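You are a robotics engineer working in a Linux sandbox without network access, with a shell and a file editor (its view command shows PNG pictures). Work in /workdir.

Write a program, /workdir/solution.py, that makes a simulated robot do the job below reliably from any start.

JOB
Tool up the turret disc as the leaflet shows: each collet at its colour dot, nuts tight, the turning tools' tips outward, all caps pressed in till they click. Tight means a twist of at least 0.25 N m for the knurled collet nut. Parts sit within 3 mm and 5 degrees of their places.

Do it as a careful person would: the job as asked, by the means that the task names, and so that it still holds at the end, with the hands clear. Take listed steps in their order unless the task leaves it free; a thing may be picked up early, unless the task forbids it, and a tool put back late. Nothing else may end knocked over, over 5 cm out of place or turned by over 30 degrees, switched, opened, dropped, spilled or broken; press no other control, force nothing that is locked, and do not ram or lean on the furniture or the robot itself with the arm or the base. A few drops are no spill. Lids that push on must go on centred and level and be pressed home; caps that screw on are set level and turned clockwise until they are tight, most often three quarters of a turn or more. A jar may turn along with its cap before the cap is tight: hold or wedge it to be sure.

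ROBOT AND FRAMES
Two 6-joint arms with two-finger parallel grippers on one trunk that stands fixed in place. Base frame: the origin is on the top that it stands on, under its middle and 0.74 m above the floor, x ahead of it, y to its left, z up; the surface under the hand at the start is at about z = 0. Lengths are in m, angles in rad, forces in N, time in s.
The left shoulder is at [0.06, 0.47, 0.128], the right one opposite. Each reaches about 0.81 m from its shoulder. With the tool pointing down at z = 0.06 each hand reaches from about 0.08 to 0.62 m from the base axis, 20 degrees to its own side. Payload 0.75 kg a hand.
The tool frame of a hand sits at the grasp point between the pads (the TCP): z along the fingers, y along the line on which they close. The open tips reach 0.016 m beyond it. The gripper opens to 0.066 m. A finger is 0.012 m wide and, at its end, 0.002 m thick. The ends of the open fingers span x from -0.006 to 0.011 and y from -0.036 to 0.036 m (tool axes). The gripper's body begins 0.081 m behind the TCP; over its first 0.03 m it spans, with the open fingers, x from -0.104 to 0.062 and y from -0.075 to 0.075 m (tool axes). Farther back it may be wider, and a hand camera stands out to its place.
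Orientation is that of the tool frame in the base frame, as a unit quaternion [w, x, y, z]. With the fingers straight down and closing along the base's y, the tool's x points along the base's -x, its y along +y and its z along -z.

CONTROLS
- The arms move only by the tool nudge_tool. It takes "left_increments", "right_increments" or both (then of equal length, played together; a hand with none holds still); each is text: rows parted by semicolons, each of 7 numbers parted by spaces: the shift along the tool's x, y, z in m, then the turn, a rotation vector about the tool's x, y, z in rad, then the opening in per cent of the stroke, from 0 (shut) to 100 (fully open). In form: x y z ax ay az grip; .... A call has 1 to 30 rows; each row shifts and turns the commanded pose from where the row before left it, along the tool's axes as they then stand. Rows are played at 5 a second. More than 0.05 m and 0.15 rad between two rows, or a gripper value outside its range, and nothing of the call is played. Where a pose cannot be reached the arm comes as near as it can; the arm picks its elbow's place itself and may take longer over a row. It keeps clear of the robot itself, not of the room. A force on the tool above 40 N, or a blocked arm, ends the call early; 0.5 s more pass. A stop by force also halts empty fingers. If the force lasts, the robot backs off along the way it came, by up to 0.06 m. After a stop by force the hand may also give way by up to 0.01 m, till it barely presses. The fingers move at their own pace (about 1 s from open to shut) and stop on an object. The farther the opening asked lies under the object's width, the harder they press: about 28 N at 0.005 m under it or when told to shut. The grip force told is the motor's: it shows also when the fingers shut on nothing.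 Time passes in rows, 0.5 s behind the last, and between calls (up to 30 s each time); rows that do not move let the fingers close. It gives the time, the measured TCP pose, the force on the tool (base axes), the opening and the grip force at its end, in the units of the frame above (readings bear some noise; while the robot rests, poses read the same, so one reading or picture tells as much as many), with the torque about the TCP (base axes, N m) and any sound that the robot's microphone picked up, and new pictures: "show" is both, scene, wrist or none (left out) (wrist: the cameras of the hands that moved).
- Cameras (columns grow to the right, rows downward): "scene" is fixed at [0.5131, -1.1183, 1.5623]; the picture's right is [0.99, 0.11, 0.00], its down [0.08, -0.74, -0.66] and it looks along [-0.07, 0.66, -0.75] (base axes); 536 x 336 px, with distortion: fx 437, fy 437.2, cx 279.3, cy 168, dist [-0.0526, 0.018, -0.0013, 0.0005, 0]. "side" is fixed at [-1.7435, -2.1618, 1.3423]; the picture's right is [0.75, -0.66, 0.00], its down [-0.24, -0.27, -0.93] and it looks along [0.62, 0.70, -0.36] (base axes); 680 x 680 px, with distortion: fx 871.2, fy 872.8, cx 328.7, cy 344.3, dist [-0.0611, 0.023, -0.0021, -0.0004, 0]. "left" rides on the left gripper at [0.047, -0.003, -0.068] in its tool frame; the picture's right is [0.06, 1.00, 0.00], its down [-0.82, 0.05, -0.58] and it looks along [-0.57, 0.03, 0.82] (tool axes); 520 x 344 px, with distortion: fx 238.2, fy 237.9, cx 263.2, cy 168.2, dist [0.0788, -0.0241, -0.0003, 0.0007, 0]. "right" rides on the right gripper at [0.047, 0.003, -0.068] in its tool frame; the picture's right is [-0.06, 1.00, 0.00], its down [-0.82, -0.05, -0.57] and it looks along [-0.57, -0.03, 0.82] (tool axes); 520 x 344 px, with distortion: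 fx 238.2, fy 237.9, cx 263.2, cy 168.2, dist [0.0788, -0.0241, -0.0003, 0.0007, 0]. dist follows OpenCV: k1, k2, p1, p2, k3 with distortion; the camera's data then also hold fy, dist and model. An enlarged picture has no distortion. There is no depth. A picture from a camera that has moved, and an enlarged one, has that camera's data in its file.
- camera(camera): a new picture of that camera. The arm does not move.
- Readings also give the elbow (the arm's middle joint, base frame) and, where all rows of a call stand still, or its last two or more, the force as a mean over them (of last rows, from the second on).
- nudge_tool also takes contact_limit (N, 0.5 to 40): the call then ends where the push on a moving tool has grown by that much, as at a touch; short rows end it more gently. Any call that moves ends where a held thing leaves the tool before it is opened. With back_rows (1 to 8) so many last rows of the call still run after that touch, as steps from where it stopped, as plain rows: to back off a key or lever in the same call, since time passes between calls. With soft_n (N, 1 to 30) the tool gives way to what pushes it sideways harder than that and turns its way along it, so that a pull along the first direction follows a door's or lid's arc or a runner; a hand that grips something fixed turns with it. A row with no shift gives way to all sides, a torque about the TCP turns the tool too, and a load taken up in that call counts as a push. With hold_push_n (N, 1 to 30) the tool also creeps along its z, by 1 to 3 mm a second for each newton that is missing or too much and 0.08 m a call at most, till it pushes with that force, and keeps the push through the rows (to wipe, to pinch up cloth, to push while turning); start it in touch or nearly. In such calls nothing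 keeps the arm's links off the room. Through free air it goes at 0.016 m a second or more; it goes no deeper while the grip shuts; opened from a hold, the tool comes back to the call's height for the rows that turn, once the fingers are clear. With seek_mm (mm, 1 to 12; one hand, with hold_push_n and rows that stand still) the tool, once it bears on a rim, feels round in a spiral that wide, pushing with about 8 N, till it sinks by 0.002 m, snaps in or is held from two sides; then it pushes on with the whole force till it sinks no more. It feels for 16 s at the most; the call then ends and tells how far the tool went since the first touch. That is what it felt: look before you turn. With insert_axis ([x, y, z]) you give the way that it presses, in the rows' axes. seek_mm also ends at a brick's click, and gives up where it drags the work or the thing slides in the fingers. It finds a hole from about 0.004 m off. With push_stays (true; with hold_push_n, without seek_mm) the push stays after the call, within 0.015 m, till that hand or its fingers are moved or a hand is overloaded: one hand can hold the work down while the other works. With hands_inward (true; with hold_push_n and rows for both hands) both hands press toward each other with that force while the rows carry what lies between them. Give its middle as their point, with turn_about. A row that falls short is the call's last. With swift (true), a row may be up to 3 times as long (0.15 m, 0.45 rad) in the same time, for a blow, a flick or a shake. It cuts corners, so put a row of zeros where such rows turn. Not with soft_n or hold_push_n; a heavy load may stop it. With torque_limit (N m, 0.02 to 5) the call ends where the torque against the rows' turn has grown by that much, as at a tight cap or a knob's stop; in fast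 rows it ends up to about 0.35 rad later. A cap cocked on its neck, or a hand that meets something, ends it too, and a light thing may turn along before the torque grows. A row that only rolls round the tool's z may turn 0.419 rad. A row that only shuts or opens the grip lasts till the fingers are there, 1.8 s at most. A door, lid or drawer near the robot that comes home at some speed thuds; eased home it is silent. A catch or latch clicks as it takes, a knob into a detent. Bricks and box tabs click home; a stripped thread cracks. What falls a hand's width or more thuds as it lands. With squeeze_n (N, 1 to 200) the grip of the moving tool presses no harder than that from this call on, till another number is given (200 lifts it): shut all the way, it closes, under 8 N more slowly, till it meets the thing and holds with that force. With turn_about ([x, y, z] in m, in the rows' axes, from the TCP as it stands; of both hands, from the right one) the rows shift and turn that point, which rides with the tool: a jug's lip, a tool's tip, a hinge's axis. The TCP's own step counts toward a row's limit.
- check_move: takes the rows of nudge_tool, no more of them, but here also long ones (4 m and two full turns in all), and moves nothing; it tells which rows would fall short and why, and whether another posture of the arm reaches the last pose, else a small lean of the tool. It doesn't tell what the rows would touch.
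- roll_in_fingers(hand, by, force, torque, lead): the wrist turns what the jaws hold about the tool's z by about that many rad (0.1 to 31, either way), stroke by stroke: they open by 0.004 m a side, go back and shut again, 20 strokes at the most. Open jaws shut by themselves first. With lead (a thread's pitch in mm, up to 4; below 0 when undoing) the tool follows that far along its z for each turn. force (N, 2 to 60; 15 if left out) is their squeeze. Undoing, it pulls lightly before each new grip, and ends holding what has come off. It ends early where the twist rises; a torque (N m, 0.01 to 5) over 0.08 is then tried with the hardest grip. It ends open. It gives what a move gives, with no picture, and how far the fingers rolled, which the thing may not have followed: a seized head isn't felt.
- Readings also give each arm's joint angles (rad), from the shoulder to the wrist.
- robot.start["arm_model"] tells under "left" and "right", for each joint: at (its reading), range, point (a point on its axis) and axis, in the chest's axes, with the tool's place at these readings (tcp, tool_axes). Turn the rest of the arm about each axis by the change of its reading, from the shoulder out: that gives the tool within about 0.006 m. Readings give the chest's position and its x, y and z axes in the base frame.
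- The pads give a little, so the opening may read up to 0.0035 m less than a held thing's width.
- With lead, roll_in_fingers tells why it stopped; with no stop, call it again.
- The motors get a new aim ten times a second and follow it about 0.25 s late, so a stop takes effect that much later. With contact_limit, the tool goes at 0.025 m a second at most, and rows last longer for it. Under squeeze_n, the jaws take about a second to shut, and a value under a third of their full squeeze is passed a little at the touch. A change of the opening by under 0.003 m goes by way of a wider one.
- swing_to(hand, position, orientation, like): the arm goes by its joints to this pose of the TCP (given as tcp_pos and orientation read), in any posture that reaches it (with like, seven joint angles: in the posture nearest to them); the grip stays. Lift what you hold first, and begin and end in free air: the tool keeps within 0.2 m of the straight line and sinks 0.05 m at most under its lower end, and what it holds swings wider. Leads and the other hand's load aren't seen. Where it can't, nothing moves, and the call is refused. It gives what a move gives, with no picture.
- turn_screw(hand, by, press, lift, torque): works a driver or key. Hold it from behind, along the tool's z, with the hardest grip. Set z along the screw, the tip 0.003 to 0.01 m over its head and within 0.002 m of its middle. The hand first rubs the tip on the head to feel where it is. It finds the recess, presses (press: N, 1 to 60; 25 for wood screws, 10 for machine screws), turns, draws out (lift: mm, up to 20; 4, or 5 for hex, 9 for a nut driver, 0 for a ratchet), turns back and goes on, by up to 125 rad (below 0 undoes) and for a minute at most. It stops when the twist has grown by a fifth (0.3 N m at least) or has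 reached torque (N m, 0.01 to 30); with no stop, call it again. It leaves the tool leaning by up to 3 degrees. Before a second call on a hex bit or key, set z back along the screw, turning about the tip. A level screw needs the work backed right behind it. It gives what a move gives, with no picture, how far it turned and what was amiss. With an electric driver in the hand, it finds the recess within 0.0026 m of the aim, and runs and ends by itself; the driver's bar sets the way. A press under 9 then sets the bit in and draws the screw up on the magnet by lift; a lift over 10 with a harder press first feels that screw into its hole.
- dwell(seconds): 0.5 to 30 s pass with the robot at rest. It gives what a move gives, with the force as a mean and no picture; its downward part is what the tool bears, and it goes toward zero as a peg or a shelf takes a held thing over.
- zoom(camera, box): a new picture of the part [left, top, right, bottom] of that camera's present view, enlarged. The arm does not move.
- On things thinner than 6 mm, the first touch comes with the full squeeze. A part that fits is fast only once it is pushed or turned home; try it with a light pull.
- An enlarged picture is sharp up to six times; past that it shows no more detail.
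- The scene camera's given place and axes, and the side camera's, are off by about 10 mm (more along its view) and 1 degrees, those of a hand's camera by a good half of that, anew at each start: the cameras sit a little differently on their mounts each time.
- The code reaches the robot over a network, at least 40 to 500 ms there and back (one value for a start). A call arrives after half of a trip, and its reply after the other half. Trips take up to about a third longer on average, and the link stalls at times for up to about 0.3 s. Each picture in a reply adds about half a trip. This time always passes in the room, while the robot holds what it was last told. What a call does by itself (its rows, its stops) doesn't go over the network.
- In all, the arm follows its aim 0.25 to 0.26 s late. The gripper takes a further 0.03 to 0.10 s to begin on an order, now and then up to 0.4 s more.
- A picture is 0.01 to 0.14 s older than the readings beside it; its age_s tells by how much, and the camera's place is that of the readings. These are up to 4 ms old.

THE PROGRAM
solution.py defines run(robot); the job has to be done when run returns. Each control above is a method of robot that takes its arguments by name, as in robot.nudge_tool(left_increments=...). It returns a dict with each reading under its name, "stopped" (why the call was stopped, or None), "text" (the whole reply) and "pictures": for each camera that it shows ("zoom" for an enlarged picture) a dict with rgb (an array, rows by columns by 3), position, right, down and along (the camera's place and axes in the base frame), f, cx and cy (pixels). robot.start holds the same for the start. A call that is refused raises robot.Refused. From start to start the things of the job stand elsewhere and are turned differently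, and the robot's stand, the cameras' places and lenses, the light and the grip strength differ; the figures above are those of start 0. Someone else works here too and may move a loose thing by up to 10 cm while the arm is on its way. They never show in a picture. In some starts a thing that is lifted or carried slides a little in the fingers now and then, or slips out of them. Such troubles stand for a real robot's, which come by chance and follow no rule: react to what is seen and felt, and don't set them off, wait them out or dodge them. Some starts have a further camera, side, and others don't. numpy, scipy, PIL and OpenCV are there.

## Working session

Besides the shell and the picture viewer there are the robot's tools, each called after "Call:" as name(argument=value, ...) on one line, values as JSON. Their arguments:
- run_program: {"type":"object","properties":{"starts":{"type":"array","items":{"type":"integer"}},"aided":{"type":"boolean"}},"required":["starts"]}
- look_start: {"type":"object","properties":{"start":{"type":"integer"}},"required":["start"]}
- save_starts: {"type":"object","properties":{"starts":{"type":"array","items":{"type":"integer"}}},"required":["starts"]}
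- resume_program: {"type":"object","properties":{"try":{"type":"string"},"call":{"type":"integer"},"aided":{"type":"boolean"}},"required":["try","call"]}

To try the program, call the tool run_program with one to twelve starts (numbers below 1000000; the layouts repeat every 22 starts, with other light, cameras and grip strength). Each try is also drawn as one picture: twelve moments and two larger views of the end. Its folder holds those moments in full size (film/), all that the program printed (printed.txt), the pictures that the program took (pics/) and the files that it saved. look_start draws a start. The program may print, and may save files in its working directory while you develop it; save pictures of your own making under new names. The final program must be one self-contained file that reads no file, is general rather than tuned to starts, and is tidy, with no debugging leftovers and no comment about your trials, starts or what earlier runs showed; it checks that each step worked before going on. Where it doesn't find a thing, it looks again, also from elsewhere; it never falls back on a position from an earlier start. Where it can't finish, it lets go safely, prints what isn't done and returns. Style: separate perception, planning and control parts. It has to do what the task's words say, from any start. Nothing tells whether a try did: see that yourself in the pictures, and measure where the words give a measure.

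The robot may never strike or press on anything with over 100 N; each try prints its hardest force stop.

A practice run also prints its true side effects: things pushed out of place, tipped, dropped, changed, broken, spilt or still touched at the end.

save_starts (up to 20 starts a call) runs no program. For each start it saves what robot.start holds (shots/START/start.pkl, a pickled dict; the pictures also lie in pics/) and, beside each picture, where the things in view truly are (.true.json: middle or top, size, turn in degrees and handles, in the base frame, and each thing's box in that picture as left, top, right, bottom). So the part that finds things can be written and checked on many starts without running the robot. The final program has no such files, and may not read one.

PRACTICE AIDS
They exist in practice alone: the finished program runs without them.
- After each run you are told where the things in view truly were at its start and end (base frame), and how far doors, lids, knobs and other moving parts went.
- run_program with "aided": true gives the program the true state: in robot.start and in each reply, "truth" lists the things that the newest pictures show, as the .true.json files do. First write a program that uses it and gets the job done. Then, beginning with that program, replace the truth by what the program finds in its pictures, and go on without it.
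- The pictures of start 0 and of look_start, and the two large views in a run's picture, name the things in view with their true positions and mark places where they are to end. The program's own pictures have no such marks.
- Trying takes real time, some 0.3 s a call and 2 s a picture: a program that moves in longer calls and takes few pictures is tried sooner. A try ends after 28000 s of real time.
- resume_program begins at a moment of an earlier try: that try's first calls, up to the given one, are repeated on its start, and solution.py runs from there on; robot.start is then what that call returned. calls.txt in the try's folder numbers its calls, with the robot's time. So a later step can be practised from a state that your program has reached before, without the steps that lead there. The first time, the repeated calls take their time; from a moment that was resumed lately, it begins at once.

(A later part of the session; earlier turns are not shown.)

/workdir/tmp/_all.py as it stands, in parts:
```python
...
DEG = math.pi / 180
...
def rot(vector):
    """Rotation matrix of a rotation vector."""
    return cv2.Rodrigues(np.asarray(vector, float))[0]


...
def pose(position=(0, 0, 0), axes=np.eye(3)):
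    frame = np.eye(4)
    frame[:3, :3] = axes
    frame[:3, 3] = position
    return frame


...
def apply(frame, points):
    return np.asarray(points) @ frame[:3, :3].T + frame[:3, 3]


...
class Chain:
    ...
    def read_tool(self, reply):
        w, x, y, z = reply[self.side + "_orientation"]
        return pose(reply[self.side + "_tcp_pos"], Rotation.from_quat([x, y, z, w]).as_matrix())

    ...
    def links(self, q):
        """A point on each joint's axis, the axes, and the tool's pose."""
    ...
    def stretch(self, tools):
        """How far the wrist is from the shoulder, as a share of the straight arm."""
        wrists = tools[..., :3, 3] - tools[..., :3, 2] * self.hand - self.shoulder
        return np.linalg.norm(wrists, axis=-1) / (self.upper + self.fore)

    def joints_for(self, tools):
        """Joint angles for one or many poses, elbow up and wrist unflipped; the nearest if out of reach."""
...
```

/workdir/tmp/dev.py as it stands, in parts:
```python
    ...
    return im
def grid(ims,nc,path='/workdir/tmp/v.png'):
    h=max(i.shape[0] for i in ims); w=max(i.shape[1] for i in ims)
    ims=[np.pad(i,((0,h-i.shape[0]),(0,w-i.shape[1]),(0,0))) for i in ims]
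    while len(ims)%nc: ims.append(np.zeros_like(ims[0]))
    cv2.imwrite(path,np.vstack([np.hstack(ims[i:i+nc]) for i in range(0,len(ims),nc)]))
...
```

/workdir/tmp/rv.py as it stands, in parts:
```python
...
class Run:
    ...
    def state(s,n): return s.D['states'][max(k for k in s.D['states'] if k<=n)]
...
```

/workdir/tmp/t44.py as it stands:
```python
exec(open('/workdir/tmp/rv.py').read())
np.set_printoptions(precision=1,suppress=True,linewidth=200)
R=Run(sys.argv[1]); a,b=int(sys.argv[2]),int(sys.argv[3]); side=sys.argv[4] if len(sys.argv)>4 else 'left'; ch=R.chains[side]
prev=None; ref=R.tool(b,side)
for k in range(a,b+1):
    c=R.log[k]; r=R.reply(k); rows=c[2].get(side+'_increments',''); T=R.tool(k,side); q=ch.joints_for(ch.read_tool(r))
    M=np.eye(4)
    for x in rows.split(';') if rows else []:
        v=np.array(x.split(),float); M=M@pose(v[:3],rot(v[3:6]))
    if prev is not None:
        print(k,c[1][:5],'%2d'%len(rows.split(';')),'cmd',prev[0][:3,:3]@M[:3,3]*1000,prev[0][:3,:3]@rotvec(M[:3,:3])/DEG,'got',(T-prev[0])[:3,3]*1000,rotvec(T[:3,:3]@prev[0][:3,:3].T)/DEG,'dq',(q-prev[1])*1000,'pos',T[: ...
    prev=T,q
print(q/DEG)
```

```bash
cd /workdir && python tmp/t44.py 035_start137 386 414 left | cut -c1-250; python tmp/t44.py 035_start137 484 496 right | cut -c1-250
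```

```text
387 nudge  1 cmd [-0.  -0.1 -4. ] [0. 0. 0.] got [-0.5  0.6 -7.5] [0.2 0.2 0.1] dq [ -0.2  -0.5  24.7   0.6 -19.3  -2.9] pos [441.2 -27.1 126.1] F [ 6.6 -9.9 -1.2] 
388 nudge  1 cmd [-0.1 -0.1 -4. ] [0. 0. 0.] got [ 0.3 -0.3 -1.4] [-0.  -0.1  0. ] dq [-0.2  0.6  4.1  1.3 -6.3 -0.9] pos [441.5 -27.4 124.7] F [ 4.8 -8.2 -1.6] 
389 nudge  1 cmd [-0.  -0.1 -4. ] [0. 0. 0.] got [ 1.  -1.2 -0.1] [-0.4 -0.2 -0.1] dq [ 0.4  1.   0.3 -0.7 -8.8  1. ] pos [442.5 -28.6 124.6] F [ 3.4 -5.4 -1.6] 
390 nudge  1 cmd [ 1.2 -1.2  5.2] [0. 0. 0.] got [-0.3  0.2  4.1] [0.  0.1 0.1] dq [ -0.   -0.1 -13.9  -1.1  15.6  -0.5] pos [442.2 -28.4 128.7] F [-11.8  13.8  -8.3] 
391 nudge  3 cmd [-6.  11.1 58.3] [-0.3 -0.3  0. ] got [-6.9  9.2 36.4] [ 1.2  0.9 -0.1] dq [  0.2 -23.6 -85.1  -3.6 133.8  10.3] pos [435.3 -19.2 165.1] F [  2.5  -3.4 -10.3] 
392 zoom  1 cmd [0. 0. 0.] [0. 0. 0.] got [0. 0. 0.] [0. 0. 0.] dq [0. 0. 0. 0. 0. 0.] pos [435.3 -19.2 165.1] F [  2.5  -3.4 -10.3] 
393 nudge  2 cmd [  6.1  -9.5 -40.2] [1.7 1.7 0.1] got [  6.6  -8.7 -16.8] [0.1 0.6 0.1] dq [  2.4  73.6 -81.6  -7.2  16.1   0.2] pos [441.9 -28.  148.3] F [-12.7  15.1 -10.4] 
394 camer  1 cmd [0. 0. 0.] [0. 0. 0.] got [0. 0. 0.] [0. 0. 0.] dq [0. 0. 0. 0. 0. 0.] pos [441.9 -28.  148.3] F [-12.7  15.1 -10.4] 
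395 nudge  1 cmd [ 3.  -0.2 -4. ] [0. 0. 0.] got [ 3.6 -0.9 -3.6] [-0.   0.   0.1] dq [  4.1  18.7 -23.   -1.2   3.9   2.6] pos [445.5 -28.9 144.7] F [-12.4  16.1  -9.4] 
396 nudge  1 cmd [ 0.6 -0.5  5.1] [0. 0. 0.] got [ 1.4 -0.5  4. ] [-0.1  0.  -0. ] dq [  2.1  13.9 -39.5  -2.9  24.4   3.8] pos [446.9 -29.3 148.7] F [-12.6  15.3  -9.8] 
397 nudge  1 cmd [ 0.5 -1.1  5.1] [0. 0. 0.] got [ 0.4 -0.8  5.9] [-0.  -0.1 -0. ] dq [ -0.6  16.4 -50.5   0.8  32.4   1.6] pos [447.3 -30.2 154.6] F [-12.6  16.4  -9.9] 
398 nudge  2 cmd [-18.7  18.3  31.4] [-0.5 -0.7 -0.2] got [ -6.4   8.2 -29.7] [3.1 2.4 0.1] dq [  0.1 -12.6 108.7  -1.  -27.   -2.4] pos [440.9 -21.9 124.9] F [-8.8 10.9 -6.9] stopped in row 2 (left hand): the force on the tool passed its limit at 40
399 zoom  1 cmd [0. 0. 0.] [0. 0. 0.] got [0. 0. 0.] [0. 0. 0.] dq [0. 0. 0. 0. 0. 0.] pos [440.9 -21.9 124.9] F [-8.8 10.9 -6.9] 
400 nudge  2 cmd [ 0.4 -5.4 19.5] [-2.6 -2.6 -0. ] got [ 1.5 -5.3 -2.8] [-0.9 -1.2  0.1] dq [ -6.1  -1.5  18.1  10.  -42.   -9. ] pos [442.5 -27.2 122. ] F [ 15.4 -19.7  -2.8] 
401 camer  1 cmd [0. 0. 0.] [0. 0. 0.] got [0. 0. 0.] [0. 0. 0.] dq [0. 0. 0. 0. 0. 0.] pos [442.5 -27.2 122. ] F [ 15.4 -19.7  -2.8] 
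402 nudge  1 cmd [-0.   0.9 -4. ] [0. 0. 0.] got [-0.5  0.7 -4.1] [-0.  -0.1 -0.2] dq [ -0.2 -11.4  35.5   0.8 -26.    2.4] pos [441.9 -26.6 117.9] F [ 16.2 -21.6  -2.4] 
403 nudge  1 cmd [ 0.4  0.2 -4. ] [0. 0. 0.] got [ 0.1 -0.3 -1.8] [-0.2 -0.2 -0.1] dq [ -0.1  -4.8  15.9   0.1 -15.8   1.6] pos [442.  -26.9 116.1] F [ 15.4 -20.2  -0.9] 
404 nudge  1 cmd [-0.  -0.1 -4. ] [0. 0. 0.] got [ 0.4 -0.1 -0.7] [-0.3 -0.1  0.1] dq [  0.9  -5.1  13.   -1.3 -13.4  -1.6] pos [442.4 -27.  115.5] F [ 14.1 -19.1  -2.5] 
405 nudge  1 cmd [-0.  -0.1 -4. ] [0. 0. 0.] got [ 1.2 -0.9 -1.4] [-0.3 -0.2 -0. ] dq [  1.    0.2   5.8  -0.7 -13.1   0.4] pos [443.7 -27.9 114.1] F [ 15.2 -19.7  -0.3] 
406 nudge  1 cmd [-1.6  0.7 11.8] [0. 0. 0.] got [-2.3  3.6  3.6] [0.9 0.6 0.1] dq [  0.1  -3.3 -10.2   0.5  32.4   0.9] pos [441.3 -24.3 117.7] F [  0.   -1.6 -10.1] 
407 nudge  1 cmd [ 1.  -3.1  8.3] [0. 0. 0.] got [-0.4 -3.7 22.9] [-1.2 -0.9 -0.1] dq [ -4.5  -0.5 -70.2   0.9  45.4  -0.5] pos [441.  -28.  140.7] F [-8.3 11.8 -8.7] 
408 nudge  2 cmd [-12.5  21.4  43.3] [-1.  -0.5  0.2] got [ -6.    9.1 -17.1] [2.6 2.  0.2] dq [ 1.  -9.  61.4 -0.1  5.9 -3. ] pos [435.  -18.9 123.6] F [-11.1  15.4  -8. ] stopped in row 2 (left hand): the force on the tool passed its limit at 40 N 
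409 nudge  1 cmd [ 0.1  0.4 12. ] [0. 0. 0.] got [-0.2  0.5 11.4] [ 0.1 -0.  -0. ] dq [ -0.3   5.6 -48.7   1.2  44.    2.9] pos [434.8 -18.4 135. ] F [-12.2  17.2  -9.1] 
410 nudge  1 cmd [ 0.3 -0.1 12. ] [0. 0. 0.] got [ 0.4 -0.7 11.9] [ 0.2  0.1 -0. ] dq [ -0.4  25.7 -88.8   0.2  65.7   4.5] pos [435.2 -19.1 146.9] F [-10.9  15.8  -9.3] 
411 nudge  1 cmd [-0.1  0.5 12. ] [0. 0. 0.] got [-0.1  0.1 12.9] [-0.  -0.1 -0. ] dq [ -0.3  23.5 -88.2   0.7  62.8   4.6] pos [435.1 -18.9 159.7] F [-10.5  14.6 -10. ] 
412 nudge  1 cmd [-0.   0.2  4.4] [0. 0. 0.] got [ 0.1 -0.2  2.8] [ 0.1  0.1 -0. ] dq [  0.2  17.3 -43.2  -1.1  27.6   2.1] pos [435.1 -19.2 162.5] F [-6.   9.7 -6.5] 
413 nudge  1 cmd [-0.1  0.4  1.6] [0. 0. 0.] got [0.1 0.  3. ] [-0.1 -0.1  0.1] dq [ -0.3   7.5 -24.5   1.3  15.2  -0.8] pos [435.2 -19.2 165.5] F [-9.9 13.7 -8.7] 
414 nudge  3 cmd [-5.5  7.9  9.7] [-3.2 -2.2  0.2] got [ -1.9   1.7 -40.9] [ 1.7  1.8 -0.1] dq [   1.8  -29.2  187.3   -7.8 -115.8   -4.8] pos [433.3 -17.4 124.6] F [-9.9 13.1 -8.5] stopped in row 3 (left hand): the force on the tool passed its limit
[-53.5  49.3  33.8   3.9  83.1  -5.5]
485 nudge  1 cmd [-0.3 -0.3  1.3] [0. 0. 0.] got [-0.1 -0.3  0. ] [-0.1 -0.1 -0. ] dq [ 0.6 -0.7  0.9 -2.   0.8  1. ] pos [194.8 137.2  94.7] F [-0.4  0.7 -6.4] 
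486 nudge  1 cmd [-0.2  0.   1.2] [0. 0. 0.] got [ 0.2 -0.3 -0.1] [-0.2  0.  -0. ] dq [-0.3  1.6 -3.3 -0.6  4.4  0.1] pos [195.  136.9  94.6] F [ 0.1 -0.5 -6.4] 
487 nudge  1 cmd [-0.5  0.3  1.3] [0. 0. 0.] got [ 0.  -0.2  0.1] [-0.   0.  -0.1] dq [ 0.  -1.   1.4 -0.3 -0.3  1.4] pos [195.  136.7  94.7] F [ 0.5  2.4 -6. ] 
488 nudge  1 cmd [-0.5  0.5  1.2] [0. 0. 0.] got [-0.1 -0.3  3.1] [ 0. -0. -0.] dq [ 0.  -2.2 -6.2 -0.3  8.4  0.8] pos [194.9 136.4  97.8] F [ -2.8 -11.6  -8.3] 
489 nudge 11 cmd [ 104.8 -161.5   62.9] [ -1.1  -1.3 -39.8] got [ -5.  -19.  -15.9] [-5.6  1.4  0.1] dq [-0.   0.1 35.3  1.  65.3  2. ] pos [189.9 117.4  81.9] F [ -3.6 -17.5  -7. ] stopped in row 4 (right hand): the force on the tool passed its limi
490 nudge 27 cmd [  63.8 -582.1  242.1] [ -8.8   7.6 -83.6] got [ -2.6 -11.7  -5.1] [-3.5  0.9  0.2] dq [-0.8  2.2  5.3  0.2 55.1 -0.4] pos [187.4 105.7  76.8] F [-1.6 -7.5 -4.8] stopped in row 3 (right hand): the force on the tool passed its limit a
491 nudge 27 cmd [  66.3 -570.3  247.3] [ -6.6   4.3 -83.8] got [ -2.8 -16.8  11.3] [-4.8  1.2  0. ] dq [ -2.2  -1.8 -40.6  -1.  129.1   5.2] pos [184.6  88.8  88.1] F [ 1.7  3.8 -2.3] stopped in row 4 (right hand): the force on the tool passed its l
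492 nudge 27 cmd [  68.5 -553.9  236. ] [ -3.4  -0.2 -83.8] got [ -4.3 -16.7  -0. ] [-4.8  1.2 -0.2] dq [ 0.3 -0.3 -0.7 -0.1 87.2  8.4] pos [180.4  72.1  88.1] F [ 1.2  4.9 -1. ] stopped in row 4 (right hand): the force on the tool passed its limit a
493 nudge 26 cmd [  72.7 -537.2  236.1] [ -0.3  -4.7 -83.5] got [ -3.3 -13.2   1.3] [-3.6  0.9  0. ] dq [ 0.2 -4.2  5.8  0.3 63.3  2.8] pos [177.   59.   89.4] F [ 1.1  2.7 -2.7] stopped in row 3 (right hand): the force on the tool passed its limit a
494 nudge 25 cmd [  76.1 -524.1  234.8] [  2.   -8.1 -83.4] got [ -3.3 -14.2   3.9] [-3.9  1.1  0. ] dq [-0.9 -3.6 -0.6  2.4 75.4  3. ] pos [173.7  44.7  93.3] F [ 1.5  6.2 -1.9] stopped in row 4 (right hand): the force on the tool passed its limit a
495 nudge 25 cmd [  79.5 -509.9  231. ] [  4.4 -11.9 -83.2] got [ -3.4 -14.1   6.2] [-3.5  0.8 -0.1] dq [  0.  -12.9  11.2   0.2  65.    6.2] pos [170.3  30.6  99.5] F [ 0.7  4.8 -1.3] stopped in row 4 (right hand): the force on the tool passed its l
496 nudge 25 cmd [  84.5 -495.9  224.8] [  7.1 -15.5 -82.7] got [  89.5 -503.8  207.1] [  5.2 -12.  -82.9] dq [-1365.5 -1272.2   982.1   -40.     84.8    84.7] pos [ 259.8 -473.2  306.6] F [6.6 0.6 1.6] 
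[ -2.2 -27.3 101.1   2.9 106.1  -2.7]
```

```bash
cd /workdir && cat > tmp/t52.py <<'E'
exec(open('/workdir/tmp/rv.py').read())
np.set_printoptions(precision=2,suppress=True,linewidth=200)
def jac(ch,q):
    p,a,T=ch.links(q); return np.vstack([np.cross(a,T[:3,3]-p).T,a.T])
for name in sys.argv[1:]:
    R=Run(name)
    for side,ch in R.chains.items():
        rows=[]; prev=None
        for k,c in R.log.items():
            r=c[3]
            if side+'_increments' not in c[2]: continue
            T=ch.read_tool(r); q=ch.joints_for(T); J=jac(ch,q); tau=J.T@np.r_[r[side+'_wrist_force'],r[side+'_wrist_torque']]
            S=R.state(k) if k>=min(R.D['states']) else None
            if prev is not None:
                rows.append((k,ch.stretch(T),*(q-prev[0]),*tau,r[side+'_finger_force']))
                if r['stopped'] and 'force' in r['stopped']: print('  stop',k,side,'stretch before %.3f after %.3f'%(prev[1],ch.stretch(T)),'reach %.3f'%np.linalg.norm((T[:3,3]-ch.shoulder)[:2]),'q5 %.0f'%(q[4]/DEG),tau)
            prev=q,ch.stretch(T)
        A=np.array(rows); free=A[:,14]<3
        out=[]
        for j in range(6):
            up,dn=A[free&(A[:,2+j]>0.01),8+j],A[free&(A[:,2+j]<-0.01),8+j]
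            out.append('%.2f/%.2f(%.2f)'%(np.median(up),np.median(dn),np.percentile(np.abs(A[free,8+j]),98)))
        print(name,side,*out, 'max stretch %.3f'%A[:,1].max())
print(ch.upper,ch.fore,ch.hand,ch.crank/DEG)
E
python tmp/t52.py 035_start134 035_start136 035_start137 035_start138
```

```text
035_start134 left -0.06/0.05(1.35) 0.13/0.05(2.43) -1.72/2.13(3.83) -0.03/0.01(0.57) -0.23/-0.05(3.04) -0.01/0.02(0.09) max stretch 0.962
035_start134 right -0.06/0.06(1.88) 0.61/-0.02(2.55) -1.97/2.64(3.73) -0.00/-0.04(0.52) -1.11/0.11(2.95) 0.00/0.01(0.10) max stretch 0.950
035_start136 left -0.02/0.04(1.37) 0.14/0.05(2.42) -1.69/1.81(3.44) -0.04/-0.00(0.33) -0.35/0.08(2.68) -0.01/0.02(0.08) max stretch 0.985
035_start136 right -0.04/0.00(1.12) 0.32/0.18(2.47) -1.72/2.20(3.20) 0.04/-0.03(0.44) -0.97/0.38(2.67) -0.00/0.01(0.08) max stretch 0.966
  stop 398 left stretch before 0.987 after 0.977 reach 0.620 q5 79 [-0.12  4.28  4.62 -0.07  2.98  0.01]
  stop 408 left stretch before 0.976 after 0.969 reach 0.614 q5 77 [ 0.4   4.82  5.86 -0.16  3.84 -0.04]
  stop 414 left stretch before 0.995 after 0.981 reach 0.612 q5 83 [ 0.12  5.07  5.27 -0.03  3.34  0.  ]
  stop 427 left stretch before 1.000 after 0.995 reach 0.600 q5 94 [-0.2   1.17  2.04 -0.02  2.28  0.03]
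035_start137 left -0.08/0.09(0.74) 0.58/0.04(2.79) -1.55/2.54(3.54) 0.03/-0.03(0.33) -0.79/0.19(2.80) -0.01/0.00(0.07) max stretch 1.000
  stop 489 right stretch before 0.959 after 0.954 reach 0.605 q5 74 [-0.09  5.15  6.24 -0.26  3.89 -0.01]
  stop 490 right stretch before 0.954 after 0.954 reach 0.593 q5 77 [-0.01  3.39  3.39 -0.08  1.83  0.02]
  stop 491 right stretch before 0.954 after 0.959 reach 0.576 q5 85 [-0.48  1.38  0.12 -0.18 -0.56  0.01]
  stop 492 right stretch before 0.959 after 0.960 reach 0.559 q5 90 [-0.04  0.53 -0.55  0.03 -0.83 -0.02]
  stop 493 right stretch before 0.960 after 0.959 reach 0.545 q5 93 [-0.28  1.53  0.36 -0.13 -0.44  0.02]
  stop 494 right stretch before 0.959 after 0.959 reach 0.530 q5 98 [-0.06  0.95 -0.59  0.   -1.14 -0.02]
  stop 495 right stretch before 0.959 after 0.957 reach 0.516 q5 101 [ 0.16  0.69 -0.46  0.13 -0.84  0.  ]
035_start137 right -0.07/0.01(1.22) 0.77/-0.02(2.75) -2.09/2.77(3.82) 0.00/-0.01(0.55) -0.92/0.19(3.06) -0.01/0.02(0.09) max stretch 0.963
  stop 355 left stretch before 0.981 after 0.972 reach 0.645 q5 69 [ 0.59  5.23  5.9  -0.04  3.78 -0.01]
  stop 366 left stretch before 0.985 after 0.969 reach 0.639 q5 70 [ 0.62  2.95  4.65  0.09  3.57 -0.02]
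  stop 469 left stretch before 0.944 after 0.953 reach 0.639 q5 65 [ 0.35  1.2  -0.26  0.2  -0.77  0.06]
  stop 474 left stretch before 0.975 after 0.968 reach 0.622 q5 76 [-1.29  4.13  5.28  0.44  3.9   0.02]
  stop 482 left stretch before 0.992 after 0.985 reach 0.610 q5 86 [-1.51  4.7   5.23  0.37  3.85 -0.02]
  stop 483 left stretch before 0.985 after 0.978 reach 0.597 q5 87 [-1.02  4.32  4.95  0.46  3.62  0.02]
  stop 484 left stretch before 0.978 after 0.971 reach 0.585 q5 88 [-1.23  4.74  5.66  0.35  3.76  0.01]
  stop 485 left stretch before 0.971 after 0.960 reach 0.567 q5 89 [-0.66  4.22  4.6   0.51  2.78  0.01]
  stop 490 left stretch before 0.980 after 0.967 reach 0.551 q5 96 [-1.22  4.48  5.1   0.42  3.01  0.  ]
035_start138 left 0.01/0.07(1.66) 0.18/0.12(2.43) -1.76/1.82(3.55) -0.06/-0.03(0.44) -0.96/0.04(2.82) -0.00/0.01(0.08) max stretch 0.992
035_start138 right -0.03/0.07(0.83) -0.41/0.15(2.51) -1.39/1.49(3.41) -0.06/0.01(0.44) -0.56/0.08(2.71) -0.01/0.00(0.08) max stretch 0.964
0.30584559830084196 0.3000132163755457 0.19982001901711452 11.230280310020719
```

```bash
cd /workdir && cat > tmp/t53.py <<'E'
exec(open('/workdir/tmp/rv.py').read())
np.set_printoptions(precision=2,suppress=True,linewidth=200)
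def jac(ch,q):
    p,a,T=ch.links(q); return np.cross(a,T[:3,3]-p).T
def grav(ch,q):
    points,axes,tool=ch.links(q); shoulder, elbow, wrist = points[1:4]
    centres = np.array([shoulder, 0.4 * shoulder + 0.6 * elbow, 0.65 * elbow + 0.35 * wrist,0.15 * elbow + 0.85 * wrist, 0.75 * wrist + 0.25 * tool[:3, 3],apply(tool, (-0.01, 0, -0.09))])
    weights = np.array([0, 7.7, 3.1, 4.0, 2.0, 6.4]); carried = np.cumsum(weights[::-1])[::-1, None]
    m = np.cumsum((centres * weights[:, None])[::-1], axis=0)[::-1] - points * carried
    return m[:, 0] * axes[:, 1] - m[:, 1] * axes[:, 0]
for name in sys.argv[1:]:
    R=Run(name)
    for side,ch in R.chains.items():
        X=[];Y=[];prev=None;info=[]
        for k,c in R.log.items():
            r=c[3]
            if side+'_increments' not in c[2]: continue
            T=ch.read_tool(r); q=ch.joints_for(T)
            if prev is not None and not r['stopped'] and r[side+'_finger_force']<3:
                dq=q-prev
                if min(abs(dq[1]),abs(dq[2]))>0.012:
                    P=np.linalg.pinv(jac(ch,q).T); s=np.tanh(dq/0.004); g=np.abs(grav(ch,q))
                    X.append(np.column_stack([P[:,0]*s[0],P[:,1]*s[1],P[:,1]*s[1]*(g[1]-6),P[:,2]*s[2],P[:,2]*s[2]*(g[2]-3),P[:,4]*s[4],P[:,1],P[:,2]])); Y.append(r[side+'_wrist_force']); info.append((k,ch.stretch(T),s[1]*s[2],g[1],g[2]))
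            prev=q
        X=np.vstack(X);Y=np.concatenate(Y); w=np.ones(len(Y))
        for _ in range(5):
            b=np.linalg.lstsq(X*w[:,None],Y*w,rcond=None)[0]; e=Y-X@b; w=1/np.sqrt(1+(e/2)**2)
        I=np.array(info); n=np.linalg.norm(Y.reshape(-1,3),axis=1)
        print(name,side,len(I),b,'res %.1f of %.1f'%(np.median(abs(e)),np.median(abs(Y))),'max |F| %.0f at stretch %.2f'%(n.max(),I[n.argmax(),1]))
E
python tmp/t53.py 035_start134 035_start136 035_start137 035_start138; python tmp/t44.py 035_start138 346 368 left | cut -c1-250
```

```text
035_start134 left 177 [-0.18 -0.98 -0.11 -2.25 -1.34 -0.52  0.17  0.74] res 1.1 of 4.4 max |F| 18 at stretch 0.96
035_start134 right 144 [-0.07 -0.85 -0.1  -0.68 -3.82 -0.12  0.32  0.79] res 1.1 of 4.8 max |F| 16 at stretch 0.88
035_start136 left 147 [-0.06 -1.14 -0.22 -2.68  0.25 -0.73  0.39  0.5 ] res 1.2 of 3.8 max |F| 17 at stretch 0.97
035_start136 right 143 [-0.11 -1.14 -0.16 -1.12 -2.03 -0.27  0.39  0.51] res 1.0 of 3.8 max |F| 18 at stretch 0.93
035_start137 left 137 [-0.13 -0.8  -0.1  -1.88 -1.44 -0.39  0.26  0.75] res 1.0 of 3.9 max |F| 19 at stretch 0.96
035_start137 right 127 [-0.15 -0.79 -0.09 -1.47 -2.86 -0.14  0.42  0.87] res 0.9 of 4.9 max |F| 18 at stretch 0.92
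035_start138 left 96 [-0.01 -0.93 -0.16 -1.75 -1.08 -0.81  0.42  0.32] res 1.3 of 4.0 max |F| 20 at stretch 0.94
035_start138 right 103 [-0.05 -1.11 -0.18 -1.01 -2.11 -0.57  0.25  0.16] res 1.1 of 3.6 max |F| 16 at stretch 0.88
347 nudge  7 cmd [ 27.6 -43.7  -1.4] [ -0.5 -10.1 -19.7] got [ 29.4 -46.5  -1.3] [ -0.6  -9.8 -19.6] dq [   2.8  161.6 -249.6  -12.2  -54.5  371.1] pos [431.5 -58.3 154.6] F [-9.5 14.4 -8. ] 
348 zoom  1 cmd [0. 0. 0.] [0. 0. 0.] got [0. 0. 0.] [0. 0. 0.] dq [0. 0. 0. 0. 0. 0.] pos [431.5 -58.3 154.6] F [-9.5 14.4 -8. ] 
349 nudge  2 cmd [  9.7 -10.3 -29.8] [ 0.5 -0.1  0.3] got [  9.4  -9.9 -29.7] [ 0.4 -0.4  0.1] dq [  0.7  81.8 -54.   11.6 -25.4  -3.3] pos [440.9 -68.2 124.9] F [-9.5 14.6 -7.4] 
350 camer  1 cmd [0. 0. 0.] [0. 0. 0.] got [0. 0. 0.] [0. 0. 0.] dq [0. 0. 0. 0. 0. 0.] pos [440.9 -68.2 124.9] F [-9.5 14.6 -7.4] 
351 nudge  1 cmd [-3.3  1.  -4.1] [0. 0. 0.] got [ -0.5   1.4 -12. ] [0.6 0.4 0.3] dq [ -0.2   1.7  33.    3.5 -21.4  -8.7] pos [440.4 -66.8 112.9] F [  7.5 -11.3  -2.4] 
352 nudge  1 cmd [ 0.1  0.3 -8.1] [0. 0. 0.] got [-1.1 -2.5 -9.1] [-0.3 -0.3 -0.2] dq [ -3.6  -1.1  34.6   2.9 -40.4  -5.1] pos [439.3 -69.3 103.8] F [ 11.  -18.2  -2.2] 
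353 nudge  1 cmd [ 0.   1.5 14. ] [0. 0. 0.] got [-1.2  2.4  8.1] [0.6 0.4 0.3] dq [ -0.3  -0.1 -30.7   0.2  44.   -0.1] pos [438.1 -66.9 111.9] F [-2.5  2.8 -8.3] 
354 nudge  1 cmd [ 1.3 -0.9 10.6] [0. 0. 0.] got [ 1.8 -0.8 24.9] [-0.9 -0.7  0. ] dq [  1.4   0.4 -78.   -2.3  57.4   8.6] pos [439.8 -67.7 136.8] F [-12.   17.8  -9.4] 
355 nudge  2 cmd [-13.2  15.9  30. ] [-0.4 -0.1 -0.1] got [ -6.1   9.3 -25.2] [ 3.1  2.2 -0.1] dq [ 1.  -7.8 79.5 -3.1 -6.   2.1] pos [433.7 -58.4 111.7] F [-9.8 15.4 -8. ] stopped in row 2 (left hand): the force on the tool passed its limit at 40 N 
356 zoom  1 cmd [0. 0. 0.] [0. 0. 0.] got [0. 0. 0.] [0. 0. 0.] dq [0. 0. 0. 0. 0. 0.] pos [433.7 -58.4 111.7] F [-9.8 15.4 -8. ] 
357 nudge  2 cmd [ 5.6 -8.4 19.4] [-2.  -0.2 -0.1] got [ 4.3 -8.6 14.9] [-1.7 -0.1  0.1] dq [   2.5   51.8 -142.5  -17.5   65.     6.9] pos [438.  -67.  126.5] F [-11.8  16.5  -8.2] 
358 camer  1 cmd [0. 0. 0.] [0. 0. 0.] got [0. 0. 0.] [0. 0. 0.] dq [0. 0. 0. 0. 0. 0.] pos [438.  -67.  126.5] F [-11.8  16.5  -8.2] 
359 nudge  1 cmd [-0.7  0.9 -4. ] [0. 0. 0.] got [ 0.5 -0.4 -4.8] [ 0. -0. -0.] dq [  0.3  -0.2  16.5   0.2 -16.3  -0.9] pos [438.5 -67.4 121.7] F [ 3.1 -6.1 -0.3] 
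360 nudge  1 cmd [-1.2  1.3 -4. ] [0. 0. 0.] got [ -1.    1.1 -10.9] [ 0.4  0.2 -0.2] dq [  0.  -11.3  56.1   0.1 -37.4   0.8] pos [437.4 -66.2 110.8] F [ 12.8 -18.3   1.6] 
361 nudge  1 cmd [ 0.  -0.2 -4. ] [0. 0. 0.] got [ 0.8 -0.9 -1.1] [-0.3 -0.2 -0.1] dq [  0.3  -2.3  10.2   0.1 -15.4   0.2] pos [438.2 -67.2 109.7] F [ 11.6 -17.4   0.6] 
362 nudge  1 cmd [ 0.1  0.1 -4. ] [0. 0. 0.] got [ 0.7 -1.1 -1.3] [-0.4 -0.2  0.1] dq [ -0.2  -0.9   8.1   0.9 -14.3  -3.1] pos [438.9 -68.3 108.4] F [ 10.9 -15.9   1.6] 
363 nudge  1 cmd [ 1.3 -1.9 -2. ] [0. 0. 0.] got [-0.2  0.3  0.6] [0.3 0.2 0.2] dq [ -0.6   6.1 -15.2   1.6  14.9  -2.6] pos [438.7 -68.  109. ] F [-6.8  9.7 -5.5] 
364 nudge  1 cmd [-0.   1.4 13.1] [0. 0. 0.] got [-0.9  2.1  8.6] [0.3 0.3 0.1] dq [  0.5  -0.5 -29.9  -1.1  37.8   2.5] pos [437.8 -65.9 117.6] F [-9.3 13.6 -8.2] 
365 nudge  1 cmd [ 1.1 -0.5  4.5] [0. 0. 0.] got [0.9 0.  8.5] [-0.3 -0.2 -0. ] dq [  1.4   0.6 -27.6  -1.2  19.4   4. ] pos [438.7 -65.9 126.1] F [-11.7  17.9  -9.2] 
366 nudge  3 cmd [-20.3  24.4  41.1] [-0.6 -0.5  0.1] got [ -9.3  12.  -13.9] [ 2.2  1.5 -0.1] dq [ -1.2 -61.6 150.9  -0.1 -43.2  -3.4] pos [429.4 -53.9 112.2] F [-9.7 15.3 -4.4] stopped in row 3 (left hand): the force on the tool passed its limit at
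367 zoom  1 cmd [0. 0. 0.] [0. 0. 0.] got [0. 0. 0.] [0. 0. 0.] dq [0. 0. 0. 0. 0. 0.] pos [429.4 -53.9 112.2] F [-9.7 15.3 -4.4] 
368 nudge 30 cmd [ 66.3 532.2  49.3] [-17.3  20.6 155.7] got [ 66.  534.8  24.2] [-13.8  22.6 155.6] dq [  981.5  -517.4   752.3   -34.3   218.1 -1757. ] pos [495.4 480.9 136.4] F [13.6 -0.1 -5.5] 
[ 0.3 18.1 83.   2.2 82.2 66.3]
```

```bash
cd /workdir && cat > tmp/t54.py <<'E'
exec(open('/workdir/tmp/rv.py').read())
np.set_printoptions(precision=2,suppress=True,linewidth=200)
def jac(ch,q):
    p,a,T=ch.links(q); return np.cross(a,T[:3,3]-p).T
out=[]
for name in sys.argv[1:]:
    R=Run(name)
    for side,ch in R.chains.items():
        prev=None
        for k,c in R.log.items():
            r=c[3]
            if side+'_increments' not in c[2]: continue
            T=ch.read_tool(r)
            if prev is not None and ch.stretch(prev)>0.925:
                M=prev.copy(); qs=[ch.joints_for(M)]
                for x in c[2][side+'_increments'].split(';'):
                    v=np.array(x.split(),float); M=M@pose(v[:3],rot(v[3:6])); qs.append(ch.joints_for(M))
                qs=np.array(qs); d=qs[min(5,len(qs)-1)]-qs[0]; rate=np.diff(qs[:6],axis=0)
                if d[2]>0.04 and d[1]<-0.03:
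                    amp=np.linalg.norm(np.linalg.pinv(jac(ch,qs[0]).T)@[0,1.5,-2.5,0,0.5*np.sign(-d[4]),0])
                    out.append((amp,name[-3:],k,side[0],'stretch %.3f'%ch.stretch(prev),'amp %.0f'%amp,'gap %.0f'%(r[side+'_finger_gap']*1000) if r[side+'_finger_force']>5 else 'empty','rows',len(qs)-1,'rate',rate[:,2].max().round(2),d[[1,2,4]],'STOP' if r['stopped'] else ''))
            prev=T
for o in sorted(out): print(*o[1:])
E
python tmp/t54.py 035_start134 035_start136 035_start137 035_start138 033_start134 033_start136 | tail -90
```

```text
134 1859 r stretch 0.935 amp 9 empty rows 13 rate 0.08 [-0.27  0.28  0.14] 
134 1838 r stretch 0.935 amp 9 empty rows 18 rate 0.02 [-0.05  0.06  0.15] 
137 1191 l stretch 0.932 amp 9 empty rows 24 rate 0.04 [-0.13  0.14  0.09] 
138 133 l stretch 0.934 amp 9 empty rows 14 rate 0.07 [-0.22  0.25  0.07] 
134 1020 r stretch 0.936 amp 9 empty rows 14 rate 0.06 [-0.19  0.2   0.06] 
138 722 r stretch 0.932 amp 9 empty rows 5 rate 0.02 [-0.08  0.05  0.3 ] 
137 1137 l stretch 0.934 amp 9 empty rows 19 rate 0.04 [-0.17  0.16  0.1 ] 
134 1912 r stretch 0.938 amp 9 empty rows 10 rate 0.03 [-0.09  0.08  0.26] 
137 1409 l stretch 0.939 amp 9 empty rows 27 rate 0.02 [-0.08  0.09  0.04] 
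134 734 r stretch 0.932 amp 9 empty rows 10 rate 0.05 [-0.17  0.21  0.1 ] 
138 126 l stretch 0.934 amp 9 empty rows 17 rate 0.02 [-0.05  0.05  0.15] 
134 998 r stretch 0.931 amp 9 empty rows 8 rate 0.09 [-0.32  0.35  0.32] 
138 101 l stretch 0.933 amp 9 empty rows 17 rate 0.06 [-0.21  0.22  0.1 ] 
134 1081 r stretch 0.930 amp 9 empty rows 21 rate 0.04 [-0.13  0.14  0.08] 
134 1906 r stretch 0.930 amp 9 empty rows 7 rate 0.03 [-0.12  0.11  0.43] 
134 1710 r stretch 0.932 amp 9 empty rows 30 rate 0.04 [-0.12  0.13  0.04] 
137 1089 l stretch 0.934 amp 9 empty rows 5 rate 0.02 [-0.09  0.06  0.29] 
134 946 r stretch 0.932 amp 9 empty rows 7 rate 0.09 [-0.28  0.33  0.17] 
134 27 l stretch 0.930 amp 9 empty rows 8 rate 0.09 [-0.28  0.3   0.28] 
134 1156 r stretch 0.934 amp 9 empty rows 12 rate 0.09 [-0.27  0.29  0.17] 
134 1179 r stretch 0.935 amp 9 empty rows 7 rate 0.03 [-0.13  0.13  0.43] 
137 41 r stretch 0.937 amp 9 empty rows 18 rate 0.05 [-0.21  0.21  0.12] 
137 1108 l stretch 0.929 amp 9 empty rows 9 rate 0.02 [-0.1   0.08  0.32] 
136 26 l stretch 0.934 amp 9 empty rows 20 rate 0.02 [-0.05  0.05  0.13] 
138 46 r stretch 0.932 amp 9 empty rows 30 rate 0.03 [-0.09  0.09  0.05] 
138 20 l stretch 0.935 amp 9 empty rows 25 rate 0.02 [-0.03  0.04  0.09] 
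134 1320 r stretch 0.935 amp 9 empty rows 30 rate 0.03 [-0.07  0.09  0.04] 
134 27 l stretch 0.933 amp 9 empty rows 8 rate 0.09 [-0.32  0.35  0.32] 
136 53 r stretch 0.935 amp 9 empty rows 10 rate 0.02 [-0.09  0.09  0.27] 
136 43 r stretch 0.938 amp 9 empty rows 29 rate 0.02 [-0.08  0.08  0.05] 
138 483 l stretch 0.985 amp 9 gap 31 rows 19 rate 0.06 [-0.24  0.21  0.07] STOP
138 41 r stretch 0.936 amp 9 empty rows 30 rate 0.03 [-0.1   0.1   0.06] 
136 43 r stretch 0.937 amp 9 empty rows 24 rate 0.04 [-0.15  0.15  0.09] 
138 484 l stretch 0.978 amp 9 gap 31 rows 21 rate 0.05 [-0.18  0.15  0.04] STOP
137 1093 l stretch 0.934 amp 9 empty rows 30 rate 0.03 [-0.09  0.09  0.04] 
134 21 l stretch 0.931 amp 9 empty rows 14 rate 0.02 [-0.07  0.06  0.19] 
134 42 r stretch 0.940 amp 9 empty rows 30 rate 0.03 [-0.11  0.11  0.07] 
134 42 r stretch 0.938 amp 9 empty rows 29 rate 0.02 [-0.09  0.09  0.05] 
138 28 l stretch 0.932 amp 9 empty rows 15 rate 0.07 [-0.25  0.26  0.12] 
136 53 r stretch 0.934 amp 9 empty rows 10 rate 0.02 [-0.09  0.09  0.27] 
136 1416 l stretch 0.938 amp 9 empty rows 30 rate 0.01 [-0.04  0.05  0.04] 
134 21 l stretch 0.932 amp 9 empty rows 14 rate 0.02 [-0.06  0.05  0.15] 
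138 211 l stretch 0.940 amp 9 empty rows 19 rate 0.05 [-0.25  0.21  0.09] 
136 66 r stretch 0.934 amp 9 empty rows 13 rate 0.02 [-0.05  0.06  0.18] 
136 67 r stretch 0.935 amp 9 empty rows 14 rate 0.02 [-0.05  0.06  0.16] 
136 1201 l stretch 0.937 amp 9 empty rows 30 rate 0.02 [-0.05  0.06  0.05] 
137 1315 r stretch 0.935 amp 9 empty rows 10 rate 0.02 [-0.05  0.04  0.15] 
137 1381 r stretch 0.934 amp 9 empty rows 27 rate 0.03 [-0.11  0.12  0.08] 
136 1469 l stretch 0.935 amp 9 empty rows 22 rate 0.03 [-0.11  0.12  0.06] 
137 448 r stretch 0.936 amp 9 empty rows 17 rate 0.06 [-0.22  0.22  0.11] 
137 1245 r stretch 0.935 amp 9 empty rows 6 rate 0.09 [-0.32  0.37  0.18] 
137 70 r stretch 0.936 amp 9 empty rows 14 rate 0.02 [-0.06  0.05  0.19] 
136 1275 l stretch 0.933 amp 9 empty rows 14 rate 0.02 [-0.07  0.07  0.19] 
137 1167 r stretch 0.936 amp 9 empty rows 21 rate 0.03 [-0.11  0.13  0.11] 
136 1271 l stretch 0.932 amp 9 empty rows 14 rate 0.09 [-0.33  0.32  0.19] 
137 440 r stretch 0.935 amp 9 empty rows 5 rate 0.02 [-0.09  0.06  0.29] 
134 1887 l stretch 0.933 amp 9 empty rows 7 rate 0.03 [-0.13  0.11  0.43] 
134 1357 l stretch 0.938 amp 9 empty rows 30 rate 0.01 [-0.04  0.05  0.03] 
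134 1679 l stretch 0.939 amp 9 empty rows 30 rate 0.02 [-0.07  0.07  0.05] 
134 1278 l stretch 0.937 amp 9 empty rows 9 rate 0.02 [-0.06  0.04  0.17] 
134 1810 l stretch 0.937 amp 9 empty rows 10 rate 0.02 [-0.05  0.04  0.15] 
136 1211 l stretch 0.934 amp 9 empty rows 16 rate 0.06 [-0.21  0.21  0.12] 
134 1873 l stretch 0.935 amp 9 empty rows 17 rate 0.02 [-0.05  0.05  0.14] 
134 1860 l stretch 0.940 amp 9 empty rows 16 rate 0.05 [-0.16  0.18  0.1 ] 
134 1083 l stretch 0.935 amp 9 empty rows 16 rate 0.06 [-0.19  0.19  0.1 ] 
137 1303 r stretch 0.933 amp 9 empty rows 24 rate 0.04 [-0.13  0.14  0.08] 
134 1043 l stretch 0.932 amp 9 empty rows 14 rate 0.08 [-0.27  0.27  0.15] 
134 971 l stretch 0.938 amp 9 empty rows 30 rate 0.02 [-0.06  0.07  0.05] 
134 1883 l stretch 0.932 amp 9 empty rows 25 rate 0.04 [-0.17  0.16  0.09] 
134 956 l stretch 0.935 amp 9 empty rows 26 rate 0.02 [-0.06  0.07  0.05] 
134 1754 l stretch 0.938 amp 9 empty rows 13 rate 0.09 [-0.27  0.28  0.14] 
134 1634 l stretch 0.934 amp 9 empty rows 16 rate 0.06 [-0.23  0.22  0.12] 
134 1287 l stretch 0.939 amp 9 empty rows 10 rate 0.07 [-0.18  0.21  0.1 ] 
134 368 l stretch 0.934 amp 9 empty rows 3 rate 0.03 [-0.08  0.05  0.29] 
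134 727 l stretch 0.938 amp 9 empty rows 21 rate 0.04 [-0.12  0.12  0.07] 
134 1363 l stretch 0.935 amp 9 empty rows 18 rate 0.04 [-0.14  0.15  0.09] 
134 843 l stretch 0.938 amp 9 empty rows 14 rate 0.02 [-0.06  0.05  0.15] 
137 492 r stretch 0.959 amp 9 gap 46 rows 27 rate 0.04 [-0.18  0.05  0.14] STOP
137 1059 r stretch 0.928 amp 9 empty rows 2 rate 0.12 [-0.14  0.23 -0.06] 
137 472 l stretch 0.965 amp 9 empty rows 21 rate 0.06 [-0.24  0.21  0.1 ] 
136 783 r stretch 0.964 amp 10 gap 11 rows 1 rate 0.09 [-0.05  0.09 -0.05] 
138 474 l stretch 0.975 amp 10 gap 31 rows 21 rate 0.05 [-0.21  0.19  0.1 ] STOP
137 489 r stretch 0.959 amp 10 gap 46 rows 11 rate 0.06 [-0.15  0.13  0.05] STOP
137 1056 r stretch 0.932 amp 10 empty rows 1 rate 0.07 [-0.06  0.07 -0.  ] 
136 816 r stretch 0.958 amp 10 gap 11 rows 1 rate 0.1 [-0.05  0.1  -0.04] 
138 368 l stretch 0.969 amp 10 gap 46 rows 30 rate 0.05 [-0.15  0.13  0.04] 
138 410 l stretch 0.951 amp 11 empty rows 1 rate 0.04 [-0.05  0.04  0.  ] 
136 715 r stretch 0.940 amp 11 empty rows 1 rate 0.09 [-0.06  0.09 -0.01] 
136 544 l stretch 0.985 amp 12 gap 24 rows 30 rate 0.12 [-0.18  0.28 -0.  ] 
136 836 r stretch 0.934 amp 12 empty rows 2 rate 0.06 [-0.09  0.11 -0.02] 
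```

```bash
cd /workdir && sed -i "s/ch.stretch(prev)>0.925/ch.stretch(prev)>0.90/; s/out.append((amp,/out.append((ch.stretch(prev),/" tmp/t54.py && python tmp/t54.py 035_start134 035_start136 035_start137 035_start138 033_start134 033_start136 031_start134 031_start136 > tmp/o1.txt; grep -v empty tmp/o1.txt | tail -60; grep empty tmp/o1.txt | tail -8
```

```text
Traceback (most recent call last):
  File "/workdir/tmp/t54.py", line 23, in <module>
    for o in sorted(out): print(*o[1:])
             ~~~~~~^^^^^
ValueError: The truth value of an array with more than one element is ambiguous. Use a.any() or a.all()
```

```bash
cd /workdir && sed -i "s/sorted(out)/sorted(out,key=lambda o:o[0])/" tmp/t54.py && python tmp/t54.py 035_start134 035_start136 035_start137 035_start138 033_start134 033_start136 031_start134 031_start136 > tmp/o1.txt; grep -v empty tmp/o1.txt | tail -48; grep empty tmp/o1.txt | tail -6
```

```text
134 1241 l stretch 0.925 amp 6 gap 40 rows 25 rate 0.02 [-0.06  0.09 -0.09] 
134 1265 l stretch 0.925 amp 6 gap 40 rows 25 rate 0.03 [-0.06  0.09 -0.1 ] 
134 1253 l stretch 0.925 amp 6 gap 40 rows 25 rate 0.03 [-0.07  0.09 -0.09] 
134 638 r stretch 0.927 amp 9 gap 24 rows 2 rate 0.1 [-0.04  0.17 -0.17] 
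134 1257 l stretch 0.927 amp 6 gap 40 rows 25 rate 0.03 [-0.06  0.09 -0.1 ] 
134 1249 l stretch 0.927 amp 6 gap 40 rows 25 rate 0.03 [-0.07  0.09 -0.09] 
134 424 l stretch 0.937 amp 6 gap 46 rows 2 rate 0.08 [-0.05  0.14 -0.13] 
136 266 l stretch 0.938 amp 6 gap 46 rows 1 rate 0.12 [-0.04  0.12 -0.11] 
134 682 r stretch 0.940 amp 7 gap 7 rows 2 rate 0.08 [-0.04  0.14 -0.11] 
137 917 r stretch 0.940 amp 6 gap 32 rows 2 rate 0.09 [-0.04  0.16 -0.14] 
137 963 r stretch 0.942 amp 6 gap 24 rows 2 rate 0.09 [-0.04  0.15 -0.13] 
136 968 r stretch 0.943 amp 6 gap 40 rows 3 rate 0.19 [-0.16  0.4  -0.38] 
138 1164 r stretch 0.944 amp 6 gap 11 rows 2 rate 0.09 [-0.05  0.15 -0.12] 
134 1314 r stretch 0.944 amp 7 gap 41 rows 2 rate 0.08 [-0.04  0.14 -0.1 ] 
136 465 r stretch 0.945 amp 6 gap 24 rows 2 rate 0.08 [-0.04  0.15 -0.13] 
138 962 r stretch 0.945 amp 6 gap 41 rows 2 rate 0.09 [-0.05  0.16 -0.14] 
136 938 r stretch 0.948 amp 6 gap 41 rows 2 rate 0.11 [-0.07  0.2  -0.16] 
136 500 r stretch 0.948 amp 6 gap 24 rows 3 rate 0.07 [-0.03  0.14 -0.11] 
134 1062 l stretch 0.953 amp 6 gap 41 rows 4 rate 0.18 [-0.22  0.51 -0.53] 
137 334 l stretch 0.956 amp 7 gap 46 rows 3 rate 0.09 [-0.06  0.2  -0.18] 
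136 816 r stretch 0.958 amp 10 gap 11 rows 1 rate 0.1 [-0.05  0.1  -0.04] 
137 494 r stretch 0.959 amp 9 gap 46 rows 25 rate 0.04 [-0.18  0.06  0.12] STOP
137 495 r stretch 0.959 amp 9 gap 46 rows 25 rate 0.03 [-0.18  0.07  0.1 ] STOP
138 829 r stretch 0.959 amp 7 gap 11 rows 3 rate 0.07 [-0.03  0.14 -0.12] 
137 489 r stretch 0.959 amp 10 gap 46 rows 11 rate 0.06 [-0.15  0.13  0.05] STOP
137 492 r stretch 0.959 amp 9 gap 46 rows 27 rate 0.04 [-0.18  0.05  0.14] STOP
137 493 r stretch 0.960 amp 9 gap 46 rows 26 rate 0.04 [-0.18  0.05  0.13] STOP
134 1031 l stretch 0.962 amp 6 gap 41 rows 2 rate 0.11 [-0.06  0.2  -0.15] 
137 840 l stretch 0.962 amp 6 gap 46 rows 2 rate 0.08 [-0.05  0.15 -0.12] 
136 783 r stretch 0.964 amp 10 gap 11 rows 1 rate 0.09 [-0.05  0.09 -0.05] 
137 318 l stretch 0.966 amp 6 gap 46 rows 4 rate 0.07 [-0.03  0.18 -0.16] 
137 295 l stretch 0.967 amp 6 gap 46 rows 2 rate 0.1 [-0.04  0.16 -0.14] 
138 491 l stretch 0.967 amp 9 gap 31 rows 21 rate 0.03 [-0.17  0.09  0.08] 
138 368 l stretch 0.969 amp 10 gap 46 rows 30 rate 0.05 [-0.15  0.13  0.04] 
138 485 l stretch 0.971 amp 9 gap 31 rows 21 rate 0.07 [-0.23  0.19  0.05] STOP
138 474 l stretch 0.975 amp 10 gap 31 rows 21 rate 0.05 [-0.21  0.19  0.1 ] STOP
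137 408 l stretch 0.976 amp 6 gap 46 rows 2 rate 0.08 [-0.15  0.13 -0.  ] STOP
138 484 l stretch 0.978 amp 9 gap 31 rows 21 rate 0.05 [-0.18  0.15  0.04] STOP
138 490 l stretch 0.980 amp 9 gap 31 rows 20 rate 0.15 [-0.24  0.23  0.  ] STOP
138 355 l stretch 0.981 amp 6 gap 46 rows 2 rate 0.08 [-0.13  0.15 -0.02] STOP
138 366 l stretch 0.985 amp 6 gap 46 rows 3 rate 0.11 [-0.21  0.25 -0.06] STOP
136 544 l stretch 0.985 amp 12 gap 24 rows 30 rate 0.12 [-0.18  0.28 -0.  ] 
138 483 l stretch 0.985 amp 9 gap 31 rows 19 rate 0.06 [-0.24  0.21  0.07] STOP
137 398 l stretch 0.987 amp 6 gap 46 rows 2 rate 0.12 [-0.18  0.22 -0.06] STOP
138 482 l stretch 0.992 amp 9 gap 31 rows 20 rate 0.06 [-0.23  0.24  0.04] STOP
137 414 l stretch 0.995 amp 5 gap 46 rows 3 rate 0.18 [-0.19  0.33 -0.21] STOP
137 435 l stretch 0.999 amp 4 gap 46 rows 24 rate 0.22 [-0.31  0.55 -0.26] 
137 427 l stretch 1.000 amp 4 gap 46 rows 21 rate 0.13 [-0.28  0.37 -0.04] STOP
138 453 l stretch 0.968 amp 5 empty rows 13 rate 0.05 [-0.06  0.17 -0.24] 
136 3 r stretch 0.997 amp 4 empty rows 16 rate 0.1 [-0.27  0.33 -0.07] 
136 3 r stretch 0.997 amp 4 empty rows 16 rate 0.1 [-0.27  0.33 -0.07] 
137 4 l stretch 0.997 amp 4 empty rows 12 rate 0.16 [-0.44  0.56 -0.11] 
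136 3 r stretch 0.998 amp 4 empty rows 14 rate 0.14 [-0.4   0.5  -0.12] 
138 3 l stretch 0.999 amp 4 empty rows 14 rate 0.16 [-0.44  0.51 -0.05] 
```

```bash
cd /workdir && cat tmp/t48.py; cat > tmp/show.py <<'E'
import sys,glob,cv2,numpy as np
run=sys.argv[1]; ims=[]
for n in sys.argv[3:]:
    f=glob.glob('/workdir/runs/%s/n%04d_*.png'%(run,int(n)))[0]
    im=(np.clip((cv2.imread(f)/255.)**0.7,0,1)*255).astype(np.uint8); im=cv2.resize(im,None,fx=1.25,fy=1.25,interpolation=cv2.INTER_CUBIC)
    cv2.putText(im,f.split('/')[-1][1:-4],(4,16),0,0.55,(0,255,255),2); ims.append(im)
nc=int(sys.argv[2]); h=max(i.shape[0] for i in ims); w=max(i.shape[1] for i in ims)
ims=[np.pad(i,((0,h-i.shape[0]),(0,w-i.shape[1]),(0,0))) for i in ims]
while len(ims)%nc: ims.append(np.zeros_like(ims[0]))
cv2.imwrite('/workdir/tmp/v.png',np.vstack([np.hstack(ims[i:i+nc]) for i in range(0,len(ims),nc)]))
E
python tmp/show.py 035_start137 3 610 624 626 786 788 805
```

```text
exec(open('/workdir/tmp/rv.py').read())
ims=[]
for d,n in (('033_start134',826),('033_start134',832),('033_start136',757),('033_start136',763)):
    im=cv2.imread('runs/%s/n%04d_done.png'%(d,n)); ims.append((np.clip((im/255.)**.6,0,1)*255).astype(np.uint8))
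for d,n in (('033_start134',809),('033_start136',737)):
    im=cv2.imread('runs/%s/n%04d_held.png'%(d,n)); ims.append((np.clip((im/255.)**.6,0,1)*255).astype(np.uint8))
grid(ims,3)
```

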